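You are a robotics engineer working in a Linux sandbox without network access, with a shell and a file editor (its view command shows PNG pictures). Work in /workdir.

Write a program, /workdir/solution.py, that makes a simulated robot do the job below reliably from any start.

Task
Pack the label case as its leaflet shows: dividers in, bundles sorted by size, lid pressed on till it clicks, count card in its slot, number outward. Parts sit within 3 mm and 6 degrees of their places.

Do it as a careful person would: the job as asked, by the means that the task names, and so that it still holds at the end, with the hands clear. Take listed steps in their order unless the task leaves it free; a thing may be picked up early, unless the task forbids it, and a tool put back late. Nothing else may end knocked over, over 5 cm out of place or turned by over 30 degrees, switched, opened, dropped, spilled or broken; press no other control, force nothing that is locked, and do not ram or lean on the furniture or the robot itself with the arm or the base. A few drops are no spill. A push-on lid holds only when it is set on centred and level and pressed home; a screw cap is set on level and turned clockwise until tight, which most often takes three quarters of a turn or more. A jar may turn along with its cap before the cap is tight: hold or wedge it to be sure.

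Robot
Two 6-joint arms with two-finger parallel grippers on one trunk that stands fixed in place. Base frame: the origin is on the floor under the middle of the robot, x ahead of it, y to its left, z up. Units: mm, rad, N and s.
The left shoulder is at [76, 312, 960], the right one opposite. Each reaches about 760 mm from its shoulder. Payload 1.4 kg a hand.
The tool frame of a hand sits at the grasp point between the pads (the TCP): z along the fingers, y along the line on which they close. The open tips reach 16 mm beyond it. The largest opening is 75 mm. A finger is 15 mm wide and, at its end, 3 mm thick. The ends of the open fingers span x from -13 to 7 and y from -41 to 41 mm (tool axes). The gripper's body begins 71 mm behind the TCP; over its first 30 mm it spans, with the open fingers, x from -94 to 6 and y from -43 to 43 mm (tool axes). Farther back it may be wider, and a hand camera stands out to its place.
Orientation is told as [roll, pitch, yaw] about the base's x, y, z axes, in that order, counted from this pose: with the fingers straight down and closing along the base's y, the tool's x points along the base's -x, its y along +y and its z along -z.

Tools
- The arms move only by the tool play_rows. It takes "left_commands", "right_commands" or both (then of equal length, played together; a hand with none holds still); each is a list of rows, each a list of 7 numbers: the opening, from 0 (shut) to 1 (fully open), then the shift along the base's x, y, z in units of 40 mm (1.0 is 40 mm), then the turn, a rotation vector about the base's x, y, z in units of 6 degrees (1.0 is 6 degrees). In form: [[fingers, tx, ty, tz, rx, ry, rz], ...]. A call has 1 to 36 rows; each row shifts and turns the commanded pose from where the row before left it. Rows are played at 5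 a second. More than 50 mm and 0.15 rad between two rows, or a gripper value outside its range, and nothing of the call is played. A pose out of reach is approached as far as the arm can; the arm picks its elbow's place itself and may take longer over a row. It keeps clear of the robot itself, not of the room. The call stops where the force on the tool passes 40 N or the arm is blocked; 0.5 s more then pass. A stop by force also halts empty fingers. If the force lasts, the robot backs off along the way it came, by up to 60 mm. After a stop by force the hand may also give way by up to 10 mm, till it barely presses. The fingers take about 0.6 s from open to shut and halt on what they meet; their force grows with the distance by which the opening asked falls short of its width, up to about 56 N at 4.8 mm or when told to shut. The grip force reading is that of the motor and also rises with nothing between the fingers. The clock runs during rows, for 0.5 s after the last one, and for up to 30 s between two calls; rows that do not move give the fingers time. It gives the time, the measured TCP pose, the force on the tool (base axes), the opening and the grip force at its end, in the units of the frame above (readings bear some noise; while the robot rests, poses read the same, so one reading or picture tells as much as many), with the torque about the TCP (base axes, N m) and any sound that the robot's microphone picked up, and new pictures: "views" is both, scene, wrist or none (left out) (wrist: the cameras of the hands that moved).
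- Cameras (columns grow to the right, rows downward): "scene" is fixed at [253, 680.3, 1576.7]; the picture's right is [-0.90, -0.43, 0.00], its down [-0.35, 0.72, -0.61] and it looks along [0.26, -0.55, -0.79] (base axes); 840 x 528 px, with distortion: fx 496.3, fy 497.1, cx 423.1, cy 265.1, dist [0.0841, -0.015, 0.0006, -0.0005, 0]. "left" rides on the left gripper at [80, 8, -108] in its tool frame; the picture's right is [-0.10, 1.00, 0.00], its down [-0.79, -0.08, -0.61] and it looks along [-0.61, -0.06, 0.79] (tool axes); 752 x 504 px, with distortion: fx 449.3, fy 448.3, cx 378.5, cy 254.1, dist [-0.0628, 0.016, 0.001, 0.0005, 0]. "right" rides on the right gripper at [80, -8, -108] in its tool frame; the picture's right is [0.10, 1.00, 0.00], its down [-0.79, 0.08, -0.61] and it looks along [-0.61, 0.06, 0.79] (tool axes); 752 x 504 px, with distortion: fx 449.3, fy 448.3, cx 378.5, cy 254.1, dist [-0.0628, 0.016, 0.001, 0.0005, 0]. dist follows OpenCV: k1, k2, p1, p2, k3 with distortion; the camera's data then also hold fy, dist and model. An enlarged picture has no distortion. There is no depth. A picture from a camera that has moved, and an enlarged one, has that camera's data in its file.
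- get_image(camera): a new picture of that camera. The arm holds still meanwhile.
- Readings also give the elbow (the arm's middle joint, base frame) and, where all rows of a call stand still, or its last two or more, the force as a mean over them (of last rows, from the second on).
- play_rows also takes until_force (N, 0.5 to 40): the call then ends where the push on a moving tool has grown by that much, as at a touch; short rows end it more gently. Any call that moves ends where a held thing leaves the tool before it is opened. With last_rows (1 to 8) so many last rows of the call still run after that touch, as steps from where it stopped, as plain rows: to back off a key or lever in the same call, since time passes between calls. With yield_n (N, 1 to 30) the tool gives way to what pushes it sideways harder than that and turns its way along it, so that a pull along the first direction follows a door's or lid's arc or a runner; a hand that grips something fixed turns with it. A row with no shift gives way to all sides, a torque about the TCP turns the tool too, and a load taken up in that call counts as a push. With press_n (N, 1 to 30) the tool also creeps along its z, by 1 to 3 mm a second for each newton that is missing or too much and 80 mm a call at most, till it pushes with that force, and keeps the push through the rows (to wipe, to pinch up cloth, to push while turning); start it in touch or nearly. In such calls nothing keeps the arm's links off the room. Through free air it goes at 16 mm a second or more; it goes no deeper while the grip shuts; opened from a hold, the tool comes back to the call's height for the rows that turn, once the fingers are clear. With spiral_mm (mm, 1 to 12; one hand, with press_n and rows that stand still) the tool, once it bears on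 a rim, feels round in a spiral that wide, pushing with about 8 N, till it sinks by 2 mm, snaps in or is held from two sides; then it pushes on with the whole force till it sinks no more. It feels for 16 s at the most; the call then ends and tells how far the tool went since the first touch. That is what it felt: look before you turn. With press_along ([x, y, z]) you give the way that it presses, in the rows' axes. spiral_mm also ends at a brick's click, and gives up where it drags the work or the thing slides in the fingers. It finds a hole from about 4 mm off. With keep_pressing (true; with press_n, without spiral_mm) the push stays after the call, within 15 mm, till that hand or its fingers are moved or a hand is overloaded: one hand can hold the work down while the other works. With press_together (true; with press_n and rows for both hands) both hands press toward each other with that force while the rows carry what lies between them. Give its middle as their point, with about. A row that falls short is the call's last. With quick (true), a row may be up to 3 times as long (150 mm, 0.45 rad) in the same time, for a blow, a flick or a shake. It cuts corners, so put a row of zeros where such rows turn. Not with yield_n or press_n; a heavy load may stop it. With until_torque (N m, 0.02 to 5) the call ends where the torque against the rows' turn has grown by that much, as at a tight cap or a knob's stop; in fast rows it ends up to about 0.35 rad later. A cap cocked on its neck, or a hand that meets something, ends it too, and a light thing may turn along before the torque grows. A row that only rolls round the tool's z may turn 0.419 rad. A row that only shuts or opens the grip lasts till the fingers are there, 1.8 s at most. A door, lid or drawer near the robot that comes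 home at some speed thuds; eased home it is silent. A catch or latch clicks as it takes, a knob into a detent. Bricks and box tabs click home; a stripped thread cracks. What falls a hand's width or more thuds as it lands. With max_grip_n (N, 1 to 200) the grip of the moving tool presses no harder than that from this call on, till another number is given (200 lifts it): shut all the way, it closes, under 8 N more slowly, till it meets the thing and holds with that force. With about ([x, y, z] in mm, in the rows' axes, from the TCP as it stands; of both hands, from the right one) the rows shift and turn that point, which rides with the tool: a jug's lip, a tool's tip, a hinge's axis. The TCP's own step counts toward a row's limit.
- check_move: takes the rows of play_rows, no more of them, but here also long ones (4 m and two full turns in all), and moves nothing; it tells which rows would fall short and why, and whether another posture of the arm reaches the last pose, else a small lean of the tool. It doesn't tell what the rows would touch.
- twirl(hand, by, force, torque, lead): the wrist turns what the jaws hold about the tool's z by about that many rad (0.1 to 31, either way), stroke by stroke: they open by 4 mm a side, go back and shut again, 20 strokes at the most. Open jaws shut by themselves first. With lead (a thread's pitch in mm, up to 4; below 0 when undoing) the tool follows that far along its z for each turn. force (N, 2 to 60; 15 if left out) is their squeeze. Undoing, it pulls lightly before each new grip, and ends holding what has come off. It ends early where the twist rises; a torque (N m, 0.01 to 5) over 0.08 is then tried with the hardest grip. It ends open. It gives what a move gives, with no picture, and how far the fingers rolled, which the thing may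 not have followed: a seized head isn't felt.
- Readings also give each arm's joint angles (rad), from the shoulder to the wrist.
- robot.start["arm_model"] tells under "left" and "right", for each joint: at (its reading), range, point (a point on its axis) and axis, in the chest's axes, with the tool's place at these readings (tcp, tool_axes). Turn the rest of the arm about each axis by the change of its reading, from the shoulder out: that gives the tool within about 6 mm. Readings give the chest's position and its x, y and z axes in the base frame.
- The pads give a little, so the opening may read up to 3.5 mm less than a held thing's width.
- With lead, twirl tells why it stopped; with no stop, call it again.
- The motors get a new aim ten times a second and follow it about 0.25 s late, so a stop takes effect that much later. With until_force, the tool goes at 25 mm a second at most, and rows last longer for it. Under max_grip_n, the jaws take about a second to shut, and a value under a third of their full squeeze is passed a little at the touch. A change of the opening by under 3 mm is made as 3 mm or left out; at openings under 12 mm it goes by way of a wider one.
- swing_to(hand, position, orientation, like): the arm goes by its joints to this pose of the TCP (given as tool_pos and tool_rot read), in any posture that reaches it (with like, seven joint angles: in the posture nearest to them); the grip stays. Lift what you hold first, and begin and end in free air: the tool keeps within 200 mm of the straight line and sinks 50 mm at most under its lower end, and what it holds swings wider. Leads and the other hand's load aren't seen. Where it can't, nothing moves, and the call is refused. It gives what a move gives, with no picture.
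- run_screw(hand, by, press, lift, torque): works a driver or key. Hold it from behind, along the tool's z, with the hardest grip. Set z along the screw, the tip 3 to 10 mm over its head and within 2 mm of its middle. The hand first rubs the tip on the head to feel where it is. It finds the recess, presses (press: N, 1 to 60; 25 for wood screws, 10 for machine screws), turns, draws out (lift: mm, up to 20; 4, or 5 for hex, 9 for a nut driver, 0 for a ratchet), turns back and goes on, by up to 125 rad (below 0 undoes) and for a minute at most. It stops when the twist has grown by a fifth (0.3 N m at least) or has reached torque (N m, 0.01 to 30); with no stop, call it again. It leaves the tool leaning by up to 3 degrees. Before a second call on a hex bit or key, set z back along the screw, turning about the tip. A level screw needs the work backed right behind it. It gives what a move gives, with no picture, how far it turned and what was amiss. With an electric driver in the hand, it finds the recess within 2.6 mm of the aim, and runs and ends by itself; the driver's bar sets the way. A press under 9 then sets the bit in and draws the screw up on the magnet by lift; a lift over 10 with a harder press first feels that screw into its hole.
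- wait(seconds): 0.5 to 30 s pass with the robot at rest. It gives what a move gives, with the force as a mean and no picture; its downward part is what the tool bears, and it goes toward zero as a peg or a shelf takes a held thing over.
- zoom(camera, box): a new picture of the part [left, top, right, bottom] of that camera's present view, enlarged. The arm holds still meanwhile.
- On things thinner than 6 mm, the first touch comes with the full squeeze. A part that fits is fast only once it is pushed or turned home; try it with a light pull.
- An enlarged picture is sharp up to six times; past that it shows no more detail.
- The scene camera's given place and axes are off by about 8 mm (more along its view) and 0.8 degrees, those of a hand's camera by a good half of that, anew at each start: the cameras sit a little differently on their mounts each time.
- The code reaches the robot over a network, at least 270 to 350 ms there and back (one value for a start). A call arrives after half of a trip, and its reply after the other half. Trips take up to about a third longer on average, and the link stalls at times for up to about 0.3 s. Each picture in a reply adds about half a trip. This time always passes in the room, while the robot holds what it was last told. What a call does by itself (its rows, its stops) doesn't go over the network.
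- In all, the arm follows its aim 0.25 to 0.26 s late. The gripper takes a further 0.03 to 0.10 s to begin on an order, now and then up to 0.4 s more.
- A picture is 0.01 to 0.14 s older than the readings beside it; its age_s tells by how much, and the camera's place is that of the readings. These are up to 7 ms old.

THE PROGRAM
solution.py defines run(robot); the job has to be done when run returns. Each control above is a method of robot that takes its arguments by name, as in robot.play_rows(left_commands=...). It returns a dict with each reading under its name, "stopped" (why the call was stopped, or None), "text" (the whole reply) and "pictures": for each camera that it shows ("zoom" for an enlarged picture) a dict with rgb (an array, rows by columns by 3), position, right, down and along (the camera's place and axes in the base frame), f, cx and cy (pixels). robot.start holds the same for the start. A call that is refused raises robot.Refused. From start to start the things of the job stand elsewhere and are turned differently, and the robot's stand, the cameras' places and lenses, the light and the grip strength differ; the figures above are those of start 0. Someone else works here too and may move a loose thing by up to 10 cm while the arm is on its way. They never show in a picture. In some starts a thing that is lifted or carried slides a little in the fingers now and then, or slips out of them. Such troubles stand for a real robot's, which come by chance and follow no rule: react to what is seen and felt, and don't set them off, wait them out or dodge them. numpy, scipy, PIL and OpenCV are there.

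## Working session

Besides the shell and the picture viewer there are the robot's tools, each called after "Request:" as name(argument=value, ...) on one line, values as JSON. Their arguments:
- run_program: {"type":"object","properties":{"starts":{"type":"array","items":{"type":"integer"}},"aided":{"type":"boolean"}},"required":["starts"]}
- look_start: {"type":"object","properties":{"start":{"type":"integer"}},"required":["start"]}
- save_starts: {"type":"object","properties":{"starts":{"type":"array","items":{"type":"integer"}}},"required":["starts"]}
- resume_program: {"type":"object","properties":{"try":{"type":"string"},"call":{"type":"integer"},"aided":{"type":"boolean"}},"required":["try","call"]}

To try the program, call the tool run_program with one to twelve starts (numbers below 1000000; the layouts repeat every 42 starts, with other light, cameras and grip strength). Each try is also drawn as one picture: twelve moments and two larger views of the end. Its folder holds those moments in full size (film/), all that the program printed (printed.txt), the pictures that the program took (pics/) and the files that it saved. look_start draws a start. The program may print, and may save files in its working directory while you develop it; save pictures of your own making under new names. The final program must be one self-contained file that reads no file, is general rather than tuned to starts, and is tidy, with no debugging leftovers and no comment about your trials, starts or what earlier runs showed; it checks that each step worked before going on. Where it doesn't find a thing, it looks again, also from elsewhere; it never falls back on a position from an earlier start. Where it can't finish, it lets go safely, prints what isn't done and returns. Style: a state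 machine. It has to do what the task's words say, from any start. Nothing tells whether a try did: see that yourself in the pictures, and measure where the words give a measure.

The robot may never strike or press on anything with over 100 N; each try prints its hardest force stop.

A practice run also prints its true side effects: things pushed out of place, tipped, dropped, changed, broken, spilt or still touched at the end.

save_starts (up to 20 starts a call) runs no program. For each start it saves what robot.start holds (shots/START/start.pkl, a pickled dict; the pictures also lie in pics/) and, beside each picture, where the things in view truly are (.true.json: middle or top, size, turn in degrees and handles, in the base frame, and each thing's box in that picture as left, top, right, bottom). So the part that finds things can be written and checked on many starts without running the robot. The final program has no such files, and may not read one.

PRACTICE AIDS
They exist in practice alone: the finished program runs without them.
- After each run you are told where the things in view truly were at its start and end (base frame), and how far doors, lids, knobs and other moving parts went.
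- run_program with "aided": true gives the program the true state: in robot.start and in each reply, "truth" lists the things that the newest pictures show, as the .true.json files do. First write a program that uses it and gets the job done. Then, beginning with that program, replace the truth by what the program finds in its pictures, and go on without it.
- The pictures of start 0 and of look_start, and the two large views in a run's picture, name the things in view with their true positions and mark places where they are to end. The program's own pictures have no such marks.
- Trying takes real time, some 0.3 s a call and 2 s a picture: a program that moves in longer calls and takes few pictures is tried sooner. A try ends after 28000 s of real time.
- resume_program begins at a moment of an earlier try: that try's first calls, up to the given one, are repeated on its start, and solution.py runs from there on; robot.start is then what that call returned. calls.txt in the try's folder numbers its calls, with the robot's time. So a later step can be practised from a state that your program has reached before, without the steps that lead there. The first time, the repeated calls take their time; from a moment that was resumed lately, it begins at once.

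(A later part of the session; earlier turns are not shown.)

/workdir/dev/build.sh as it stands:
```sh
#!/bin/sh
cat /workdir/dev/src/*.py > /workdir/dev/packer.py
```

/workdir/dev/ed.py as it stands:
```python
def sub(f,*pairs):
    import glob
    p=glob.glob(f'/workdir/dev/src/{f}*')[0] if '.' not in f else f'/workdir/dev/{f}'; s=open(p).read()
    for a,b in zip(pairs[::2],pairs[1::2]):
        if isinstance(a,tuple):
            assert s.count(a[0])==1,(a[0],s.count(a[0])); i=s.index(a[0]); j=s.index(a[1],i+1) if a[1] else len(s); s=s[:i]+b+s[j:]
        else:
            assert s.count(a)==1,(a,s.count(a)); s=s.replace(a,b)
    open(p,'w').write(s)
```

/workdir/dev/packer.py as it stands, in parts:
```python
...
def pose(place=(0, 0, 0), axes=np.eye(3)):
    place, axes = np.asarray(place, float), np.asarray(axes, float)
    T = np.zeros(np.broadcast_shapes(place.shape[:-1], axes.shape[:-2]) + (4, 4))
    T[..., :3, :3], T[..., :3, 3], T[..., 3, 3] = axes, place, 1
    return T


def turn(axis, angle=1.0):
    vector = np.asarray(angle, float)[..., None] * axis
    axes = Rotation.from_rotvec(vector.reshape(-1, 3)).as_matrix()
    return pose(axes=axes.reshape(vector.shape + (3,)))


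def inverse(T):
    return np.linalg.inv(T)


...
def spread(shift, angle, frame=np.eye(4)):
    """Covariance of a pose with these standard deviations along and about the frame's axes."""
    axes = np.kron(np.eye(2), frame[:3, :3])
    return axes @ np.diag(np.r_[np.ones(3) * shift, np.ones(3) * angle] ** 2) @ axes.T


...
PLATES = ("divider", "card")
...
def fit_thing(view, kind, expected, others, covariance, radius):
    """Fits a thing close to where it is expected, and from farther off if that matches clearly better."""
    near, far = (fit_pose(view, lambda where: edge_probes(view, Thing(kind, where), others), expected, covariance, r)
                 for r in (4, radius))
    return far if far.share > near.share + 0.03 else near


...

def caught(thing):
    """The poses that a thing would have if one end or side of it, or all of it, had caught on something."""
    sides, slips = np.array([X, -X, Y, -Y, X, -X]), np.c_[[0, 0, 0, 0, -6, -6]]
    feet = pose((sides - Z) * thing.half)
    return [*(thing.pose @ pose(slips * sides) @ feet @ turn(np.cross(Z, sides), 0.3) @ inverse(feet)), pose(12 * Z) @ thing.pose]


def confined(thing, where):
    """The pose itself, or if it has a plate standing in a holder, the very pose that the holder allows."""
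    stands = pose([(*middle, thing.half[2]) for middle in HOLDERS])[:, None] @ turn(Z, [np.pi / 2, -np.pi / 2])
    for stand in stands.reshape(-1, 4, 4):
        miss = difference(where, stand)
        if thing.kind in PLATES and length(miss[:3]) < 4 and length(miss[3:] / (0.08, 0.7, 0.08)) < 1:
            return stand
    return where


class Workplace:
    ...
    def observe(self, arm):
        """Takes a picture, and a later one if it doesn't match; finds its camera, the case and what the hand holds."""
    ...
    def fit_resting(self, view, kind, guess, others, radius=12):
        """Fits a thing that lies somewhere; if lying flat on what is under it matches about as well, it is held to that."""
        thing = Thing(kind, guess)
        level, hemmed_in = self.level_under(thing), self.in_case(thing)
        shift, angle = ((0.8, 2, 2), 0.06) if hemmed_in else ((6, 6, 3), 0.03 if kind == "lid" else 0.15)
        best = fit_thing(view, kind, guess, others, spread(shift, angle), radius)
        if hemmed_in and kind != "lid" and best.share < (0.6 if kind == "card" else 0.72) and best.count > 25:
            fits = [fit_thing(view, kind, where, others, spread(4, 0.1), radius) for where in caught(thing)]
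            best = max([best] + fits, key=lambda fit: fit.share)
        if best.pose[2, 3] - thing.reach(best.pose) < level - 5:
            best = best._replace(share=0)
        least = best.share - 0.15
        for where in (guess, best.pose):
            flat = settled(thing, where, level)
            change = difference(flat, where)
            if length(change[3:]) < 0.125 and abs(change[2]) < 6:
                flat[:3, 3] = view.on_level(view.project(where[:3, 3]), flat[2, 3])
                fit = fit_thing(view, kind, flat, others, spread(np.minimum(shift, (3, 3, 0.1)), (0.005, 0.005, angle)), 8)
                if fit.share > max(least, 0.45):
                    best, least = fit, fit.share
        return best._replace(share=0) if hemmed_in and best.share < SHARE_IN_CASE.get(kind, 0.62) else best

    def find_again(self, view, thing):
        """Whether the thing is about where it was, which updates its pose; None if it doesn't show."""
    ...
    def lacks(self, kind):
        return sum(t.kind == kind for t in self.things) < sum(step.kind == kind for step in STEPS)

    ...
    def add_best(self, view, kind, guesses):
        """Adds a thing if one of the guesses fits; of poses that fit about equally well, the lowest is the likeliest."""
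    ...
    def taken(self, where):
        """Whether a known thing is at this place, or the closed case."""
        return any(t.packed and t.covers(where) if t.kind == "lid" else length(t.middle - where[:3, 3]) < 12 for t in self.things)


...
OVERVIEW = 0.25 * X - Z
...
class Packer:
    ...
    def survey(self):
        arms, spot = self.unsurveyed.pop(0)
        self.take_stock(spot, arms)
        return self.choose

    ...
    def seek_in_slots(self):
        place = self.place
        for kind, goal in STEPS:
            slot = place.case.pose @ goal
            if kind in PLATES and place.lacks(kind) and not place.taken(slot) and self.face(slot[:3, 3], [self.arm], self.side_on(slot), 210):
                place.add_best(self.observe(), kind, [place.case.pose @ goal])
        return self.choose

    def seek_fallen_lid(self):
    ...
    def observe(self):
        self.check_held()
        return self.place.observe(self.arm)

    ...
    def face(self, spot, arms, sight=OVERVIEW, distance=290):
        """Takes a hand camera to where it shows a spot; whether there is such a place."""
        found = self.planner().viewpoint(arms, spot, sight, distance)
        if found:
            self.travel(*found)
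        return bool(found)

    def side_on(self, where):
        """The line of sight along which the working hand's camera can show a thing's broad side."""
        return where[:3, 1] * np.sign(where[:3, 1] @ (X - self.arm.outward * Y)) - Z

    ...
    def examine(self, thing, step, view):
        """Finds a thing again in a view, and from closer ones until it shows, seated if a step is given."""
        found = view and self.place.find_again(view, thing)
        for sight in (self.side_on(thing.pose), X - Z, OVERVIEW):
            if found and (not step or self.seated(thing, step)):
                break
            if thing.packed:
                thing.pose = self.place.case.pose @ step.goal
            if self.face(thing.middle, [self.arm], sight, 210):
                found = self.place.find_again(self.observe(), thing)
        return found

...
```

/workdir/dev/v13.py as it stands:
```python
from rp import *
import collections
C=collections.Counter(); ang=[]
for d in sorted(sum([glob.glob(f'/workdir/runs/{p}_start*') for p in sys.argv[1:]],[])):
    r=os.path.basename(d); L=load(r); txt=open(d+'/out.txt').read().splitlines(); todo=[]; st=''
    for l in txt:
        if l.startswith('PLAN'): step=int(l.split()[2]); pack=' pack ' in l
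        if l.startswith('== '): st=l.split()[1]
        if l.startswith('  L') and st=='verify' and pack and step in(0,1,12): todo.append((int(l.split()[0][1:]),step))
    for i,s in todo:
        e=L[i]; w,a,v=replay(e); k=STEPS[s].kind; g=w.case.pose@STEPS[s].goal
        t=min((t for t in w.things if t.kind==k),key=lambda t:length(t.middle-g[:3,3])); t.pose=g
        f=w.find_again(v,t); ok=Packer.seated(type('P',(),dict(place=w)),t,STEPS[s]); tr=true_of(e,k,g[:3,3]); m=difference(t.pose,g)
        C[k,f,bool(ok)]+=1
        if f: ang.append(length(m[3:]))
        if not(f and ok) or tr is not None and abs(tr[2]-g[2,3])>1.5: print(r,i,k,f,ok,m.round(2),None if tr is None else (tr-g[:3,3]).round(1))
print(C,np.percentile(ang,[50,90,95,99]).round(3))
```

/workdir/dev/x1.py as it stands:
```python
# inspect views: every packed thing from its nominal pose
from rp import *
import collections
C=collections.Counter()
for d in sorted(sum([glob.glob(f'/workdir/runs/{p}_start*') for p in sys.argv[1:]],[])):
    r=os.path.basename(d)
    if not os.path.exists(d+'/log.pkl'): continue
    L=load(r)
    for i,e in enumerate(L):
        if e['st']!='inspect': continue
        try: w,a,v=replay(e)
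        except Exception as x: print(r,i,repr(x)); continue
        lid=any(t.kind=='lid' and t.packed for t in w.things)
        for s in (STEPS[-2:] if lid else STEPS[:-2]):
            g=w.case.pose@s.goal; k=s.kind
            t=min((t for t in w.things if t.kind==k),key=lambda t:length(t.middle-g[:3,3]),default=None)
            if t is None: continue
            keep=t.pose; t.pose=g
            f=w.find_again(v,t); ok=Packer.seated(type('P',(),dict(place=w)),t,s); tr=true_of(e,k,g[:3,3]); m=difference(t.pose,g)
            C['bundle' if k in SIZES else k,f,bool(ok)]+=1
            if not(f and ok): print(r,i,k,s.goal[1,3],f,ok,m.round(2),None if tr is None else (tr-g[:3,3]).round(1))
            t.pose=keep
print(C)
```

```bash
cd /workdir/dev; cat src/20_*.py; grep -n "def viewpoint" -A22 src/60_*.py; grep -n "def spread" -A8 src/*.py
```

```text
# -------------------------------------------------------------------------------------- parts

COLOURS = dict(bench=(165, 161, 154), mat=(70, 110, 89), case=(182, 181, 181), wood=(158, 116, 74), ply=(158, 116, 74),
               cloth=(54, 54, 54), white=(220, 215, 206), card=(195, 160, 28), glass=(192, 195, 196),
               xl=(88, 152, 97), xxl=(82, 127, 186), xxxl=(205, 130, 53), red=(180, 64, 58),
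               purple=(145, 110, 190), gloom=(40, 27, 14), smoke=(96, 106, 102))
SIZES = ("xl", "xxl", "xxxl")
BUNDLES = SIZES + ("red", "purple")
UNKNOWN = "cloth"  # A bundle that lies so that its coloured band doesn't show.
PLATES = ("divider", "card")

BOARD_HEIGHT = 740.0
BOARD_X, BOARD_Y, BENCH = (-257.3, 71.6), (-319.5, 319.5), -10.0
FLOOR, LEDGE, RIM, CARD_RIM, HOLDER_RIM, LEAD_IN, LID_TOP = 4.0, 7.9, 17.0, 15.0, 11.0, 1.2, 15.3
STICKER_X, STICKER_Y = -45.65, dict(xl=110.9, xxl=28.15, xxxl=-55.1)
DIVIDER_Y = (-20.2, 76.6)
BUNDLE_Y = dict(xl=(96.7, 125.1), xxl=(56.6, 28.2, -0.2), xxxl=(-40.1, -68.5, -96.9, -125.3))
CARD_SLOT = (-50.6, -116.3)
HOLDERS = {(-87.6, 245.0): "card", (-32.6, 245.0): "divider", (22.4, 245.0): "divider"}

Step = namedtuple("Step", "kind goal")
STEPS = ([Step("divider", pose((0, y, FLOOR + 13))) for y in DIVIDER_Y]
         + [Step(size, pose((0, y, FLOOR + 12))) for size in SIZES for y in BUNDLE_Y[size]]
         + [Step("lid", pose((0, 0, LEDGE + 12.3))), Step("card", pose((*CARD_SLOT, FLOOR + 20)) @ turn(Z, np.pi / 2))])

Box = namedtuple("Box", "material pose half")


def box(material, x, y, z):
    spans = np.sort([x, y, z])
    return Box(material, pose(spans.mean(1)), np.ptp(spans, axis=1) / 2)


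def walls(material, middle, outer, inner, z):
    (x, y), found = middle, []
    for s in (-1, 1):
        found.append(box(material, (x + s * inner[0], x + s * outer[0]), (y - outer[1], y + outer[1]), z))
        found.append(box(material, (x - outer[0], x + outer[0]), (y + s * inner[1], y + s * outer[1]), z))
    return found


def bevel(material, middle, axis, half_length, size):
    """A square bar standing on one edge: the lead-in of a rib or a wall, or a cut corner."""
    return Box(material, pose(middle) @ turn(axis, np.pi / 4), np.where(axis, half_length, size / 2 ** 0.5))


def pocket(material, middle, outer, inner, z):
    """Four walls with a lead-in round their inner top edge."""
    (x, y), (wide, long), neck = middle, np.add(inner, LEAD_IN), z[1] - LEAD_IN
    found = walls(material, middle, outer, inner, (z[0], neck)) + walls(material, middle, outer, (wide, long), (neck, z[1]))
    for s in (-1, 1):
        found.append(bevel(material, (x + s * wide, y, neck), Y, long, LEAD_IN))
        found.append(bevel(material, (x, y + s * long, neck), X, wide, LEAD_IN))
    return found


def board_boxes():
    found = [box("mat", BOARD_X, BOARD_Y, (-0.5, 0)), box("ply", BOARD_X, BOARD_Y, (BENCH, -0.1))]
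    for (x, y), kind in HOLDERS.items():
        wide, long = dict(card=(1.5, 22.8), divider=(1.85, 24.3))[kind]
        found += pocket("wood", (x, y), (8, 29.05), (wide, long), (0, HOLDER_RIM))
        found.append(box("gloom", (x - wide, x + wide), (y - long, y + long), (9.4, 9.6)))
    return found


def case_boxes():
    found = [box("case", (-59.7, 31.55), (-148.2, 148.2), (0, FLOOR))]
    found += walls("case", (0, 0), (31.7, 148.2), (26, 143), (1, LEDGE))
    found += pocket("case", (0, 0), (26.65, 143.45), (23.55, 140.2), (FLOOR, RIM))
    found += pocket("case", CARD_SLOT, (6.0, 27.05), (1.45, 22.75), (FLOOR, CARD_RIM))
    for y, side, end in itertools.product(DIVIDER_Y, (-3.4, 3.4), (-1, 1)):
        found.append(box("case", (end * 19.6, end * 24), (y + side - 1.53, y + side + 1.53), (FLOOR, RIM - 1.15)))
        found.append(bevel("case", (end * 21.8, y + side, RIM - 1.15), X, 2.2, 1.53))
    for size, y in STICKER_Y.items():
        found.append(box(size, (STICKER_X - 10.05, STICKER_X + 10.05), (y - 24.05, y + 24.05), (FLOOR, FLOOR + 0.2)))
    return found


SHAPES = {size: [box("cloth", (-22.1, 22.1), (-13.9, 13.9), (-11.6, 11.6)), box(size, (-22.4, 22.4), (-8.9, 8.9), (-12, 12))]
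          for size in BUNDLES + (UNKNOWN,)}
SHAPES.update(divider=[box("white", (-23.1, 23.1), (-1.2, 1.2), (-11.3, 11.3)), box("white", (-21.4, 21.4), (-1.2, 1.2), (-13, 13)),
                       *(bevel("white", (x, 0, z), Y, 1.2, 1.7) for x in (-21.4, 21.4) for z in (-11.3, 11.3))],
              card=[box("card", (-22, 22), (-1, 1), (-20, 20))],
              lid=[box("smoke", (-30.1, 30.1), (-146.9, 146.9), (-12.2, 12.2)), box("glass", (-30.1, 30.1), (-146.9, 146.9), (12.2, LID_TOP)),
                   box("case", (-6.9, 6.9), (-27.7, 27.7), (LID_TOP, 35.6))],
              robot=[box("cloth", (-100, 172), (-600, 600), (830, 853))],  # All that the robot's slab may hide.
              board=board_boxes(), case=case_boxes(), station=board_boxes() + case_boxes())
SHAPES["handle"] = SHAPES["lid"][-1:]


class Thing:
    """A rigid thing made of boxes. A bundle's print is on its +z face, the card's on its +y face."""

    def __init__(self, kind, where):
        self.kind, self.pose, self.print_seen, self.packed = kind, where, False, False
        boxes = SHAPES[kind]
        self.frames = np.array([b.pose for b in boxes])
        self.halves = np.array([b.half for b in boxes])
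        self.colours = np.array([COLOURS[b.material] for b in boxes], float)
        self.clear = np.array([b.material in ("glass", "smoke") for b in boxes])
        self.half = self.halves.max(0)
        top_only = BOX_EDGES[(BOX_EDGES[:, :, 2] > 0).all(1)]
        self.edges = np.concatenate([apply(b.pose, (BOX_EDGES if b.half[2] > 0.3 else top_only) * b.half)
                                     for b in boxes])

    @property
    def middle(self):
        return self.pose[:3, 3]

    def reach(self, where, direction=Z):
        """How far the thing extends from its middle in a direction, when posed so."""
        return np.abs(direction @ where[..., :3, :3]) @ self.half

    def covers(self, where):
        return (np.abs(apply(inverse(self.pose), where[:3, 3])) < self.half)[:2].all()

    def outline(self):
        """Points along the edges of its main box, in its own axes."""
        ends = apply(self.frames[0], BOX_EDGES * self.half)
        return np.concatenate([np.linspace(a, b, 2 + int(length(b - a) / 12)) for a, b in ends])

    def twins(self):
        """The turns that leave it as good as unchanged."""
        axes = dict(card=[], divider=[X, Y, Z]).get(self.kind, [Z])
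        return np.array([np.eye(4)] + [turn(axis, np.pi) for axis in axes])


class Solids:
    """The boxes of several things, for casting rays at. A lid that is packed counts as opaque unless see_in is set."""

    def __init__(self, things, see_in=True):
        self.frames = np.concatenate([t.pose @ t.frames for t in things])
        self.halves = np.concatenate([t.halves for t in things])
        self.colours = np.concatenate([t.colours for t in things])
        self.clear = np.concatenate([t.clear & (see_in or not t.packed) for t in things])

    def cast(self, eye, rays):
        """For each unit ray: the distance to the first opaque box, its normal there, and the colour seen."""
        axes, rows = self.frames[:, :3, :3], np.arange(len(rays))
        start = np.einsum("mji,mj->im", axes, eye - self.frames[:, :3, 3]).astype(np.float32)[:, None]
        slope = (rays @ axes.transpose(2, 1, 0) + 1e-9).astype(np.float32)
        middle, half = -start / slope, self.halves.T.astype(np.float32)[:, None] / np.abs(slope)
        entry = middle - half
        distance = entry.max(0)
        distance[(distance > (middle + half).min(0)) | (distance < 0)] = np.inf

        def first(allowed):
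            masked = np.where(allowed, distance, np.inf)
            index = masked.argmin(1)
            face, hit = entry[:, rows, index].argmax(0), np.isfinite(masked[rows, index])[:, None]
            normal = np.where(hit, -np.sign(slope[face, rows, index])[:, None] * axes[index, :, face], Z)
            colour = np.where(hit, self.colours[index], COLOURS["bench"])
            return masked[rows, index], normal, colour

        depth, normal, seen = first(~self.clear)
        seen = seen * (0.53 + 0.47 * np.maximum(normal[:, 2:], 0))
        if self.clear.any():
            glass_depth, _, glass = first(self.clear)
            seen += 0.28 * (glass_depth < depth)[:, None] * (glass - seen)
        return depth, normal, seen


258:    def viewpoint(self, arms, spot, sight, distance=290):
259-        """An arm and a tool pose that show a spot above the fingertips, as nearly along sight as can be."""
260-        turns = turn(Z, np.radians(np.arange(-105, 106, 15)))[:, None] @ turn(Y, np.radians(np.arange(-35, 31, 5)))
261-        found = []
262-        for arm in arms:
263-            ahead = arm.mount[:3, :3] @ [0, -0.25, 0.968]
264-            tools = pose(spot) @ turns.reshape(-1, 4, 4) @ FINGERS_DOWN @ pose(-arm.mount[:3, 3] - distance * ahead)
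265-            costs = self.strain(arm, tools, WIDE_OPEN) - 6 * tools[:, :3, :3] @ ahead @ sight / length(sight) - tools[:, 1, 1]
266-            found.append((costs.min(), arm, tools[costs.argmin()]))
267-        cost, arm, tool = min(found, key=lambda f: f[0])
268-        return (arm, tool) if np.isfinite(cost) else None
269-
270-    def path(self, arm, goal):
271-        """Tool poses that lead up, across and down to a goal, high enough to clear even things that have been moved."""
272-        points, held = hand_points(round(max(arm.width, arm.opening))), self.place.held
273-        if held:
274-            points = np.r_[points, apply(self.place.in_hand, held.outline())]
275-        ends, found = arm.joints_for(np.array([arm.tool, goal])), []
276-        count = 3 + int(max(np.ptp(ends, axis=0).max() / 0.12, length(goal[:3, 3] - arm.tool[:3, 3]) / 30))
277-        shares = np.linspace(0, 1, 3 * count - 2)
278-        cruise = LID_CRUISE_HEIGHT if held and held.kind == "lid" else CRUISE_HEIGHT
279-        floor = cruise if length((goal - arm.tool)[:2, 3]) > 25 else BENCH
280-        for ahead in (0, 40, -40, 90):
src/10_geometry.py:68:def spread(shift, angle, frame=np.eye(4)):
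src/10_geometry.py-69-    """Covariance of a pose with these standard deviations along and about the frame's axes."""
src/10_geometry.py-70-    axes = np.kron(np.eye(2), frame[:3, :3])
src/10_geometry.py-71-    return axes @ np.diag(np.r_[np.ones(3) * shift, np.ones(3) * angle] ** 2) @ axes.T
src/10_geometry.py-72-
src/10_geometry.py-73-
```

```bash
cd /workdir/dev; cp -r src src_bak13; cat > /tmp/e.py <<'E'
from ed import *
sub('50',
('def caught(thing):','def confined'),
'''def caught(thing):
    """The poses that a thing would have if it had caught on something: by an end (four poses), by a side, or all of it."""
    sides, slips = np.array([X, -X, X, -X, Y, -Y]), np.c_[[0, 0, -6, -6, 0, 0]]
    feet = pose((sides - Z) * thing.half)
    return [*(thing.pose @ pose(slips * sides) @ feet @ turn(np.cross(Z, sides), 0.3) @ inverse(feet)), pose(12 * Z) @ thing.pose]


''',
('        if hemmed_in and kind != "lid" and best.share < (0.6','        if best.pose[2, 3] - thing.reach'),
'''        if hemmed_in and kind != "lid" and best.count > 25:
            doubtful = best.share < (0.6 if kind == "card" else 0.72)
            rivals = caught(thing) if doubtful else caught(thing)[:4] * (kind == "divider")
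            play = spread((2, 1, 1), (0.04, 0.05, 0.02), guess) if kind in PLATES else spread(4, 0.1)
            best = max([best] + [fit_thing(view, kind, where, others, play, radius) for where in rivals], key=lambda fit: fit.share)
''')
sub('70',
('        found = view and self.place.find_again(view, thing)','            if found and (not step'),
'''        found, side, aslant = view and self.place.find_again(view, thing), self.side_on(thing.pose), 0.5 * thing.pose[:3, 0]
        for sight in (side, side + aslant, side - aslant) if thing.kind == "divider" else (side, X - Z, OVERVIEW):
''',
('            slot = place.case.pose @ goal\n','        return self.choose'),
'''            slot = place.case.pose @ goal
            vacant = kind in PLATES and place.lacks(kind) and not place.taken(slot)
            if vacant and self.face(slot[:3, 3], [self.arm], self.side_on(slot), 210):
                place.add_best(self.observe(), kind, [place.case.pose @ goal])
''')
E
PYTHONPATH=. python /tmp/e.py; sh build.sh; (timeout 550 python v13.py 030 031 032 033 > /tmp/a.txt 2>&1 & timeout 550 python v13.py 035 036 037 038 039 > /tmp/b.txt 2>&1; wait); cat /tmp/a.txt /tmp/b.txt
```

```text
030_start299 29 divider True False [ 1.25  0.52  5.81  0.01  0.26 -0.  ] [0.2 0.  5. ]
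030_start299 30 divider True True [ 0.   -0.16  0.01  0.   -0.    0.01] [ 0.3 -0.1  5. ]
030_start299 31 divider True True [ 0.   -0.2   0.01  0.   -0.    0.01] [ 0.2 -0.1  5. ]
030_start300 16 divider True False [ 0.48 -6.58 -0.01 -0.    0.   -0.01] [-0.3 -5.1  0. ]
030_start300 17 divider False True [0. 0. 0. 0. 0. 0.] [-0.4 -4.7  0. ]
030_start300 18 divider True False [ 0.01 -3.34 -0.35  0.27 -0.06  0.02] [-0.4 -6.   0. ]
Traceback (most recent call last):
  File "/workdir/dev/v13.py", line 5, in <module>
    r=os.path.basename(d); L=load(r); txt=open(d+'/out.txt').read().splitlines(); todo=[]; st=''
                             ~~~~^^^
  File "/workdir/dev/rp.py", line 4, in load
    d=glob.glob(f'/workdir/runs/{run}')[0]; L=pickle.load(open(d+'/log.pkl','rb'))
                                                          ~~~~^^^^^^^^^^^^^^^^^^^
FileNotFoundError: [Errno 2] No such file or directory: '/workdir/runs/031_start306/log.pkl'
036_start54 19 divider False True [0. 0. 0. 0. 0. 0.] [ 20.9 230.5  -4. ]
036_start54 20 divider False True [0. 0. 0. 0. 0. 0.] [ 20.8 231.1  -4. ]
036_start54 21 divider False True [0. 0. 0. 0. 0. 0.] [ 20.8 231.2  -4. ]
037_start432 93 divider False True [0. 0. 0. 0. 0. 0.] [ 2.1 96.8  7. ]
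037_start474 34 divider True False [ 1.53  0.24  5.58 -0.02  0.25  0.01] [1.5 0.8 5. ]
037_start474 35 divider True True [-0.   -0.18  0.01  0.    0.    0.01] [1.5 1.1 5. ]
037_start474 36 divider True True [-0.   -0.23  0.01  0.   -0.    0.01] [1.4 1.2 5. ]
038_start85 13 divider True False [-1.22 -0.56  5.75 -0.03  0.31 -0.01] [-1.8  0.7  6. ]
038_start85 14 divider True True [ 0.    0.13 -0.   -0.    0.   -0.01] [-2.2  1.   6. ]
038_start85 15 divider True False [ 0.   -0.23  5.32  0.    0.31 -0.01] [-2.1  0.5  6. ]
038_start85 36 divider True False [ 4.24  0.21  6.98 -0.02 -0.33  0.  ] [4.1 0.2 7. ]
038_start85 37 divider True True [ 0.   -0.14  0.   -0.    0.   -0.01] [ 4.  -0.4  7. ]
038_start85 38 divider True False [-0.   -0.12  7.01 -0.02  0.28 -0.  ] [ 4.  -0.6  7. ]
038_start88 16 divider True False [ 3.71  0.06  6.74 -0.01 -0.32 -0.  ] [4.2 0.3 7. ]
038_start88 17 divider True True [-0.   -0.08  0.01  0.    0.    0.01] [3.8 0.8 7. ]
038_start88 18 divider True True [ 0.    0.03  0.   -0.    0.    0.02] [3.8 1.1 7. ]
038_start88 30 divider True False [-1.84 -0.29  6.13 -0.01  0.31  0.01] [-1.9 -0.4  6. ]
038_start88 31 divider True True [ 0.   -0.64 -0.    0.    0.    0.01] [-2.  -0.6  6. ]
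038_start88 32 divider True True [-0.   -0.34 -0.    0.    0.    0.  ] [-2.  -0.6  6. ]
038_start91 17 divider False True [0. 0. 0. 0. 0. 0.] [-0.5  5.6  1. ]
038_start91 18 divider False True [0. 0. 0. 0. 0. 0.] [-0.6  6.   1. ]
038_start91 19 divider False True [0. 0. 0. 0. 0. 0.] [-0.7  5.4  1. ]
038_start93 14 divider True False [ 1.08  0.43  6.96 -0.02 -0.32  0.01] [ 1.5 -0.1  6. ]
038_start93 15 divider True True [-0.   -0.38  0.01  0.   -0.    0.01] [1.4 0.8 6. ]
038_start93 16 divider True False [-0.    0.34  7.71  0.01 -0.37  0.02] [ 1.3 -0.3  6. ]
038_start93 30 divider True False [-3.79 -0.34  6.56 -0.01  0.32  0.01] [-3.7 -0.   7. ]
038_start93 31 divider True True [ 0.   -0.89 -0.02  0.    0.    0.02] [-3.7 -0.2  7. ]
038_start93 32 divider True True [ 0.   -0.77 -0.02  0.    0.    0.01] [-3.7 -0.2  7. ]
039_start94 23 divider True False [ 1.54  0.64  5.36 -0.06  0.22  0.  ] [1.9 1.1 5. ]
039_start94 24 divider True False [-0.    0.97  6.09 -0.05  0.34 -0.01] [1.7 1.2 5. ]
039_start94 25 divider True False [ 1.93  0.75  5.27 -0.05  0.24  0.  ] [1.7 0.6 5. ]
039_start94 39 divider True False [-1.76  0.56  5.79 -0.02 -0.25  0.01] [-1.2  0.5  5. ]
039_start94 40 divider True True [-0.    0.14  0.    0.    0.   -0.02] [-1.6  0.5  5. ]
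039_start94 41 divider True True [-0.    0.16  0.    0.   -0.   -0.01] [-1.7  0.4  5. ]
039_start97 17 divider True False [-1.46  0.06  5.67 -0.01 -0.25  0.01] [-1.1  0.2  5. ]
039_start97 18 divider True True [ 0.   -0.25  0.01 -0.   -0.    0.01] [-1.4  0.8  5. ]
039_start97 19 divider True False [-0.    0.42  6.87  0.01 -0.27  0.01] [-1.4  0.3  5. ]
039_start97 59 divider True False [ 0.1  -0.21  6.16  0.01 -0.3  -0.01] [ 1.  -0.7  6. ]
039_start97 65 divider True False [ 3.6  -0.17  6.93 -0.01 -0.31  0.  ] [ 4.4 -0.5  6. ]
039_start97 66 divider True False [ 0.   -0.07  7.82  0.01 -0.3   0.02] [4.1 0.2 6. ]
039_start97 67 divider True False [-0.    0.16  8.19  0.01 -0.34  0.02] [ 4.2 -0.3  6. ]
039_start97 86 divider True False [-1.3  -0.03  5.56 -0.01 -0.26  0.  ] [-1.3  0.3  5. ]
039_start97 87 divider True True [ 0.   -0.51  0.    0.01 -0.   -0.  ] [-1.4  0.2  5. ]
039_start97 88 divider True True [ 0.   -0.39  0.    0.01 -0.   -0.01] [-1.4  0.1  5. ]
Counter({('divider', True, True): 62, ('divider', True, False): 21, ('card', True, True): 14, ('divider', False, True): 7}) [0.01 0.31 0.32 0.35]
```

```bash
cd /workdir/dev; sed -i "s#r=os.path.basename(d); L=load(r); txt#r=os.path.basename(d)\n    if not os.path.exists(d+'/log.pkl'): continue\n    L=load(r); txt#" v13.py; (timeout 550 python v13.py 031 032 033 > /tmp/a.txt 2>&1 & timeout 550 python x1.py 032 033 037 > /tmp/b.txt 2>&1; wait); cat /tmp/a.txt /tmp/b.txt
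```

```text
032_start366 51 divider True False [ 2.5   0.02  6.8  -0.01 -0.32  0.02] [ 2.4 -0.6  6. ]
032_start366 52 divider True False [ 0.01 -0.4   6.85  0.01 -0.31  0.03] [ 2.4 -0.6  6. ]
032_start366 53 divider True False [ 0.01 -0.38  6.82  0.02 -0.32  0.03] [ 2.4 -0.6  6. ]
Counter({('divider', True, True): 48, ('card', True, True): 24, ('divider', True, False): 3}) [0.01 0.02 0.07 0.32]
032_start350 112 divider -20.2 True False [-0.    0.8   6.09 -0.12 -0.3   0.01] [-0.6  0.5  0. ]
032_start363 111 xxl -0.2 True False [-1.53 -0.11  0.22  0.01 -0.18  0.01] [-0.9 -0.7  0. ]
033_start402 125 divider 76.6 False True [0. 0. 0. 0. 0. 0.] [0.2 0.6 0. ]
033_start402 126 divider -20.2 None True [0. 0. 0. 0. 0. 0.] [ 1.1 -1.3 -0. ]
033_start402 126 xxxl -40.1 None True [0. 0. 0. 0. 0. 0.] [ 1.3 -0.4 -0. ]
033_start402 126 xxxl -68.5 None True [0. 0. 0. 0. 0. 0.] [ 0.5  0.  -0. ]
033_start402 126 xxxl -96.9 None True [0. 0. 0. 0. 0. 0.] [ 1.7 -0.6 -0. ]
033_start402 126 xxxl -125.3 None True [0. 0. 0. 0. 0. 0.] [ 2.  -1.2 -0. ]
033_start410 111 divider -20.2 False True [0. 0. 0. 0. 0. 0.] [-0.2  0.6  0. ]
033_start410 111 divider 76.6 False True [0. 0. 0. 0. 0. 0.] [-0.5  0.8  0. ]
033_start410 112 divider 76.6 True False [ 0.01  3.96 -0.   -0.31 -0.   -0.  ] [-0.6  0.6  0. ]
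033_start410 112 xxxl -125.3 None True [0. 0. 0. 0. 0. 0.] [-1.1  0.5  0. ]
033_start410 113 divider -20.2 None True [0. 0. 0. 0. 0. 0.] [-0.2 -0.1  0. ]
033_start410 113 xxxl -40.1 None True [0. 0. 0. 0. 0. 0.] [-0.5 -0.2  0. ]
033_start410 113 xxxl -68.5 None True [0. 0. 0. 0. 0. 0.] [-1.   0.2  0. ]
033_start410 113 xxxl -96.9 None True [0. 0. 0. 0. 0. 0.] [-1.5 -0.4  0. ]
033_start410 113 xxxl -125.3 None True [0. 0. 0. 0. 0. 0.] [-0.9  0.   0. ]
037_start516 150 divider 76.6 False True [0. 0. 0. 0. 0. 0.] [-3.8  1.2  0. ]
037_start516 151 divider -20.2 True False [ 0.69 -3.54 -1.05  0.3   0.01 -0.  ] [-2.4  1.  -0. ]
Counter({('bundle', True, True): 332, ('divider', True, True): 67, ('lid', True, True): 34, ('card', True, True): 34, ('bundle', None, True): 9, ('divider', False, True): 4, ('divider', True, False): 3, ('divider', None, True): 2, ('bundle', True, False): 1})
```

```bash
cd /workdir/dev; cat src/60_*.py | sed -n 1,215p
```

```text
# ----------------------------------------------------------------------------------- planning

TIP_CORNERS = np.array([[6, 0, 15.5], [-5.2, 0, 15.2]])
PAD, PAD_TO_CAMERA = np.array([0.4, 0, 11]), np.array([0.56, 0, -0.83])
# For each kind: how far its top is gripped, and how far above its place it may be let go.
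GRIP_DEPTH = dict.fromkeys(SIZES, 7.0) | dict(divider=9.0, card=13.0, lid=13.0, case=7.0)
RELEASE_HEIGHT = dict.fromkeys(SIZES, 11.0) | dict(divider=6.0, card=4.0, lid=0.0)
# Where things with a handle are taken: the middle of its top, and its width.
HANDLES = dict(lid=((0, 0, 35.6), 56.0), case=((0, 141.8, RIM), 3.25))
RELAY_COST, EDGE_GRIP_COST, LEANING_LID_COST, FAIR_COST = 3.0, 5.0, 14.0, 5.5
EASY_REACH, CRUISE_HEIGHT, LID_CRUISE_HEIGHT = 620.0, 62.0, 42.0
# By how much the pads may be askew to a thing that they close on, when it can't be reached squarely.
SKEWS = (0, -0.1, 0.1, -0.2, 0.2, -0.28, 0.28, -0.35, 0.35)

Plan = namedtuple("Plan", "arm thing grip approach width gap target deed cost")


@functools.lru_cache
def hand_points(opening):
    """Points on the fingers, the body and the camera of a hand, in its tool axes."""
    points = []
    for z, count in ((15.5, 4), (10, 3), (4, 3), (-3, 3), (-12, 4), (-24, 4), (-38, 5), (-55, 5)):
        thickness = np.interp(z, FINGER[:5, 2], FINGER[:5, 1])
        across = np.linspace(-5.2 - 0.9 * (15.5 - z), 6, count)
        sides = [s * min(opening / 2 + t, 46) for s in (-1, 1) for t in (0, thickness)]
        points += itertools.product(across, sides, [z])
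    points += itertools.product((-94, -70, -45, 6), np.linspace(-43, 43, 7), [-71])
    return np.r_[points + [(65, 0, -114), (40, 0, -120)], HAND_BULK]


def surroundings(robot_frame):
    """Boxes to keep out of: the feet of the arms, the slab that they stand on, and the bench away from the board."""
    own = [box("case", (-20, 120), (y - 70, y + 70), (0, 1100)) for y in (-300, 300)]
    own += [box("case", (-100, 150), (-600, 600), (0, 853))]
    bench = [box("case", (205, 500), (-700, 700), (BENCH, 300)), box("case", (-160, 205), (-700, -362), (BENCH, 50)),
             box("case", (-300, 205), (-700, -420), (BENCH, 90)), box("case", (-300, 205), (400, 700), (BENCH, 110))]
    return [b._replace(pose=robot_frame @ b.pose) for b in own] + bench


class Relief:
    """A height map of boxes, grown by several margins, for telling how much room a pose leaves."""
    MARGINS, ORIGIN = (12, 7, 4, 2, 1), np.array([-700, -700])

    def __init__(self, boxes):
        heights, self.layers = np.full((1050, 1400), BENCH, np.float32), {}
        for corners in sorted((apply(b.pose, CORNERS * b.half) for b in boxes), key=lambda c: c[:, 2].max()):
            cells = (corners[:, :2] - self.ORIGIN)[:, ::-1].round().astype(np.int32)
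            cv2.fillConvexPoly(heights, cv2.convexHull(cells), float(corners[:, 2].max()))
        for margin in range(1, max(self.MARGINS) + 1):
            heights = cv2.dilate(heights, cv2.getStructuringElement((cv2.MORPH_RECT, cv2.MORPH_CROSS)[margin % 2], (3, 3)))
            if margin in self.MARGINS:
                self.layers[margin] = heights + margin

    def cells(self, points):
        index = np.moveaxis((points[..., :2] - self.ORIGIN + 0.5).astype(int), -1, 0)
        return np.ravel_multi_index(index, self.layers[1].shape, mode="clip")

    def lift(self, poses, points, floor):
        """For each pose, how far it has to rise for the points to keep the widest margin, and above a floor."""
        placed = apply(poses, points)
        heights = np.maximum(self.layers[max(self.MARGINS)].ravel()[self.cells(placed)], floor)
        return np.maximum((heights - placed[..., 2]).max(1), 0)

    def room(self, poses, points):
        """For each pose, the widest margin that the points keep when carried there."""
        found = np.zeros(len(poses))
        for part in np.array_split(np.arange(len(poses)), 1 + len(poses) // 2000):
            placed = apply(poses[part], points)
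            cells, z = self.cells(placed), placed[..., 2]
            for margin in self.MARGINS:
                clear = (z > self.layers[margin].ravel()[cells]).all(1)
                found[part[clear]] = margin
                part, cells, z = part[~clear], cells[~clear], z[~clear]
        return found

    def free_spots(self, count):
        """The middles of the widest empty patches of the board."""
        distance = cv2.distanceTransform((np.abs(self.layers[1] - 1) < 0.5).astype(np.uint8), cv2.DIST_L2, 5)
        for _ in range(count):
            _, widest, _, at = cv2.minMaxLoc(distance)
            if widest > 27:
                cv2.circle(distance, at, 55, 0, -1)
                yield self.ORIGIN + at[::-1]


@functools.lru_cache
def grips_on(kind):
    """The grips to choose from: tool poses in the thing's axes, widths, and whether each can serve to pack it."""
    half, flips = Thing(kind, None).half, turn(Z, [0, np.pi])[:, None]
    top, width = HANDLES.get(kind, (half * Z, 2 * half[1]))
    found = []
    for way, width in [(np.eye(4), width)] + [(turn(Z, np.pi / 2), 2 * half[0])] * (kind == "divider"):
        leans = np.radians(np.arange(-48 if kind in SIZES else -54, 46, 3))
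        tools = (flips @ way @ turn(Y, leans) @ FINGERS_DOWN @ pose(-PAD)).reshape(-1, 4, 4)
        tools[:, 2, 3] -= GRIP_DEPTH[kind] + apply(tools, TIP_CORNERS)[..., 2].min(1)
        found += [(tool, width, True) for tool in pose(top) @ tools]
    if kind in SIZES:
        for way, width in ((turn(Z, np.pi / 2), 2 * half[0]), (np.eye(4), 2 * half[1]), (turn(X, np.pi / 2), 2 * half[2])):
            tools = way @ flips @ turn(Y, np.radians(np.arange(0, 360, 10))) @ FINGERS_DOWN @ pose(-PAD - 3 * Z)
            found += [(tool, width, False) for tool in tools.reshape(-1, 4, 4)]
    return tuple(map(np.array, zip(*found)))


def backed_off(tool, distance):
    """The tool raised as steeply as the plane of its pads allows."""
    closing = tool[..., :3, 1]
    up = Z - closing * closing[..., 2:]
    return pose(distance * up / np.maximum(length(up), 0.1)[..., None]) @ tool


class Planner:
    """Chooses grips, set-down places, viewpoints and paths among the things as they now lie."""

    def __init__(self, place, arms, without=(), shunned=()):
        self.place, self.arms, self.shunned = place, arms, shunned
        things = [t for t in place.others(place.robot) if t not in without]
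        boxes = [b._replace(pose=t.pose @ b.pose) for t in things for b in SHAPES[t.kind]]
        self.relief = Relief(boxes + surroundings(place.robot.pose))

    def strain(self, arm, tools, openings):
        """How awkward each tool pose is for an arm: leaning, stretched, near a joint's limit, hemmed in, or like one that failed."""
        shape, tools = tools.shape[:-2], tools.reshape(-1, 4, 4)
        openings, costs = np.broadcast_to(openings, shape).ravel(), np.full(len(tools), np.inf)
        index = np.flatnonzero((tools[:, 2, 2] < -0.55) & (np.abs(tools[:, 2, 1]) < 0.65))
        if len(index):
            leeway = np.minimum(arm.leeway(tools[index]), arm.leeway(backed_off(tools[index], 35)))
            index, leeway = index[leeway > 0.06], leeway[leeway > 0.06]
            costs[index] = np.arccos(np.minimum(-tools[index, 2, 2], 1)) ** 2 + 3 * np.maximum(0.25 - leeway, 0)
            costs[index] += 3 * np.maximum(STRETCHED_ELBOW - arm.joints_for(tools[index])[:, 2], 0)
        for opening in np.unique(openings[index]):
            same = index[openings[index] == opening]
            room = np.minimum(*(self.relief.room(backed_off(tools[same], up), hand_points(opening)) for up in (0, 12)))
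            costs[same] += np.where(room > 0, 1.5 / np.maximum(room, 1), np.inf)
        for tool in self.shunned:
            costs += 2 * (np.abs(tools - tool) < (0.2, 0.2, 0.2, 20)).all((1, 2))
        return costs.reshape(shape)

    def picks(self, arm, thing, poses):
        """For each pose and grip: the least cost of picking up, with the tool pose and finger gap that give it."""
        grips, widths, _ = grips_on(thing.kind)
        thin = thing.kind in PLATES
        skews = SKEWS if thin else SKEWS[:7] if thing.kind in SIZES and len(poses) == 1 else SKEWS[:1]
        pivot, axes = pose((thing.half[2] - GRIP_DEPTH[thing.kind] / 2) * Z), np.cross(grips[:, :3, 1], Z)
        ways = [(skew, gap, pivot @ turn(skew * axes) @ inverse(pivot) @ grips) for skew in skews for gap in (7.0, 3.5)]
        costs = np.array([self.strain(arm, poses[:, None] @ tools, widths + 2 * gap) + 60 * skew ** 2 + 2 / gap
                          for skew, gap, tools in ways])
        return costs.min(0) + EDGE_GRIP_COST * thin * (widths > 10), costs.argmin(0), ways

    def puts(self, arm, thing, poses, final, choice=None):
        """For each pose and grip: the least cost of setting down, with the pose in which the thing is let go."""
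        grips, widths, packs = choice or grips_on(thing.kind)
        thin = thing.kind in PLATES
        tips = np.array((0, -0.07, 0.07, -0.14, 0.14) if thin else (0,) if final else (0, -0.25, 0.25, -0.5, 0.5))
        if thin:
            foot = pose(-thing.half[2] * Z)
            targets = poses @ (foot @ turn(X, tips) @ inverse(foot))[:, None]
        else:
            targets = poses @ turn(X, tips)[:, None]
            targets[..., 2, 3] += thing.reach(targets) - thing.reach(poses)
        tools = pose(final * RELEASE_HEIGHT[thing.kind] * Z) @ targets[:, :, None] @ grips
        costs = self.strain(arm, tools, np.maximum(widths + 5, 13)) + ((200 if thin else 4) * tips ** 2)[:, None, None]
        costs += (thin + final) * 2 * np.maximum(0.6 - tools[..., 2, :3] @ PAD_TO_CAMERA, 0)
        costs[..., final & ~packs] = np.inf
        return costs.min(0), targets[costs.argmin(0), np.arange(len(poses))[:, None]]

    def resting_places(self, thing, step, count):
        """The poses in which a thing could be set down on its way: plates in an empty holder or slot, the rest on the board."""
        if thing.kind == "lid":
            beside = self.place.case.pose @ pose((-100, 0, thing.half[2])) @ thing.twins()
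            return beside[self.relief.room(beside, thing.outline() * (1, 1, 0)) >= 4]
        if thing.kind in PLATES:
            stands = [pose((*middle, thing.half[2])) @ turn(Z, np.pi / 2) for middle, kind in HOLDERS.items()
                      if thing.kind in (kind, "card")]
            stands += [self.place.case.pose @ STEPS[1].goal] * (step is STEPS[0])
            return np.array([stand @ turned for stand in stands if not self.place.taken(stand) for turned in turn(Z, [0, np.pi])])
        upright = thing.pose[2, 2] > 0.75
        spots = list(self.relief.free_spots(count if upright else count // 2))
        turns = turn(Z, np.radians(np.arange(0, 360, 20)))[:, None] @ turn(X, [0] if upright else [0, np.pi / 2, -np.pi / 2])
        return np.array([pose((*spot, thing.reach(turned))) @ turned for spot in spots for turned in turns.reshape(-1, 4, 4)])

    def transfer(self, thing, step, relays):
        """The first move of the cheapest way to pack a thing, with so many places to choose from for setting it down on the way."""
        grips, widths, _ = grips_on(thing.kind)
        goals = self.place.case.pose @ step.goal @ thing.twins()
        rests = self.resting_places(thing, step, relays) if relays else []
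        ahead = {arm: self.puts(arm, thing, goals, True) for arm in self.arms}
        if len(rests):
            packing, setting = ahead, {arm: self.puts(arm, thing, rests, False) for arm in self.arms}
            taking = {arm: self.picks(arm, thing, rests)[0] for arm in self.arms}
            for _ in range(2):
                onward = RELAY_COST + np.min([(taking[arm] + ahead[arm][0].min(0)).min(1) for arm in self.arms], 0)
                ahead = {arm: (np.r_[packing[arm][0], setting[arm][0] + onward[:, None]],
                               np.r_[packing[arm][1], setting[arm][1]]) for arm in self.arms}
        plans = []
        for arm, (costs, targets) in ahead.items():
            costs[:len(goals)] += LEANING_LID_COST * (thing.kind == "lid" and thing.middle[2] > thing.half[2] + 2)
            picking, chosen, ways = self.picks(arm, thing, thing.pose[None])
            node, grip = np.unravel_index((picking + costs).argmin(), costs.shape)
            _, gap, tools = ways[chosen[0, grip]]
            final = node < len(goals)
            target = (inverse(self.place.case.pose) if final else np.eye(4)) @ targets[node, grip]
            plans.append(Plan(arm, thing, grips[grip], tools[grip], widths[grip], gap, target, "pack" if final else "relay",
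                              picking[0, grip] + costs[node, grip]))
        return min(plans, key=lambda plan: plan.cost)

    def refuge(self, plan, step, origin):
        """The easiest pose in which to set the held thing down again; at worst where it came from, tilted as it is now."""
        thing, in_hand = plan.thing, self.place.in_hand
        poses = np.array([origin, *self.resting_places(thing, step, 12)])
        costs, targets = self.puts(plan.arm, thing, poses, False, (inverse(in_hand)[None], np.array([plan.width]), np.array([True])))
        if np.isfinite(costs.min()):
            return targets[np.argmin(costs[:, 0] + length((poses - origin)[:, :3, 3]) / 300), 0]
        tilted = origin @ plan.approach @ in_hand
        return pose(origin[:3, 3] + (thing.reach(tilted) - thing.reach(origin)) * Z, tilted[:3, :3])
```

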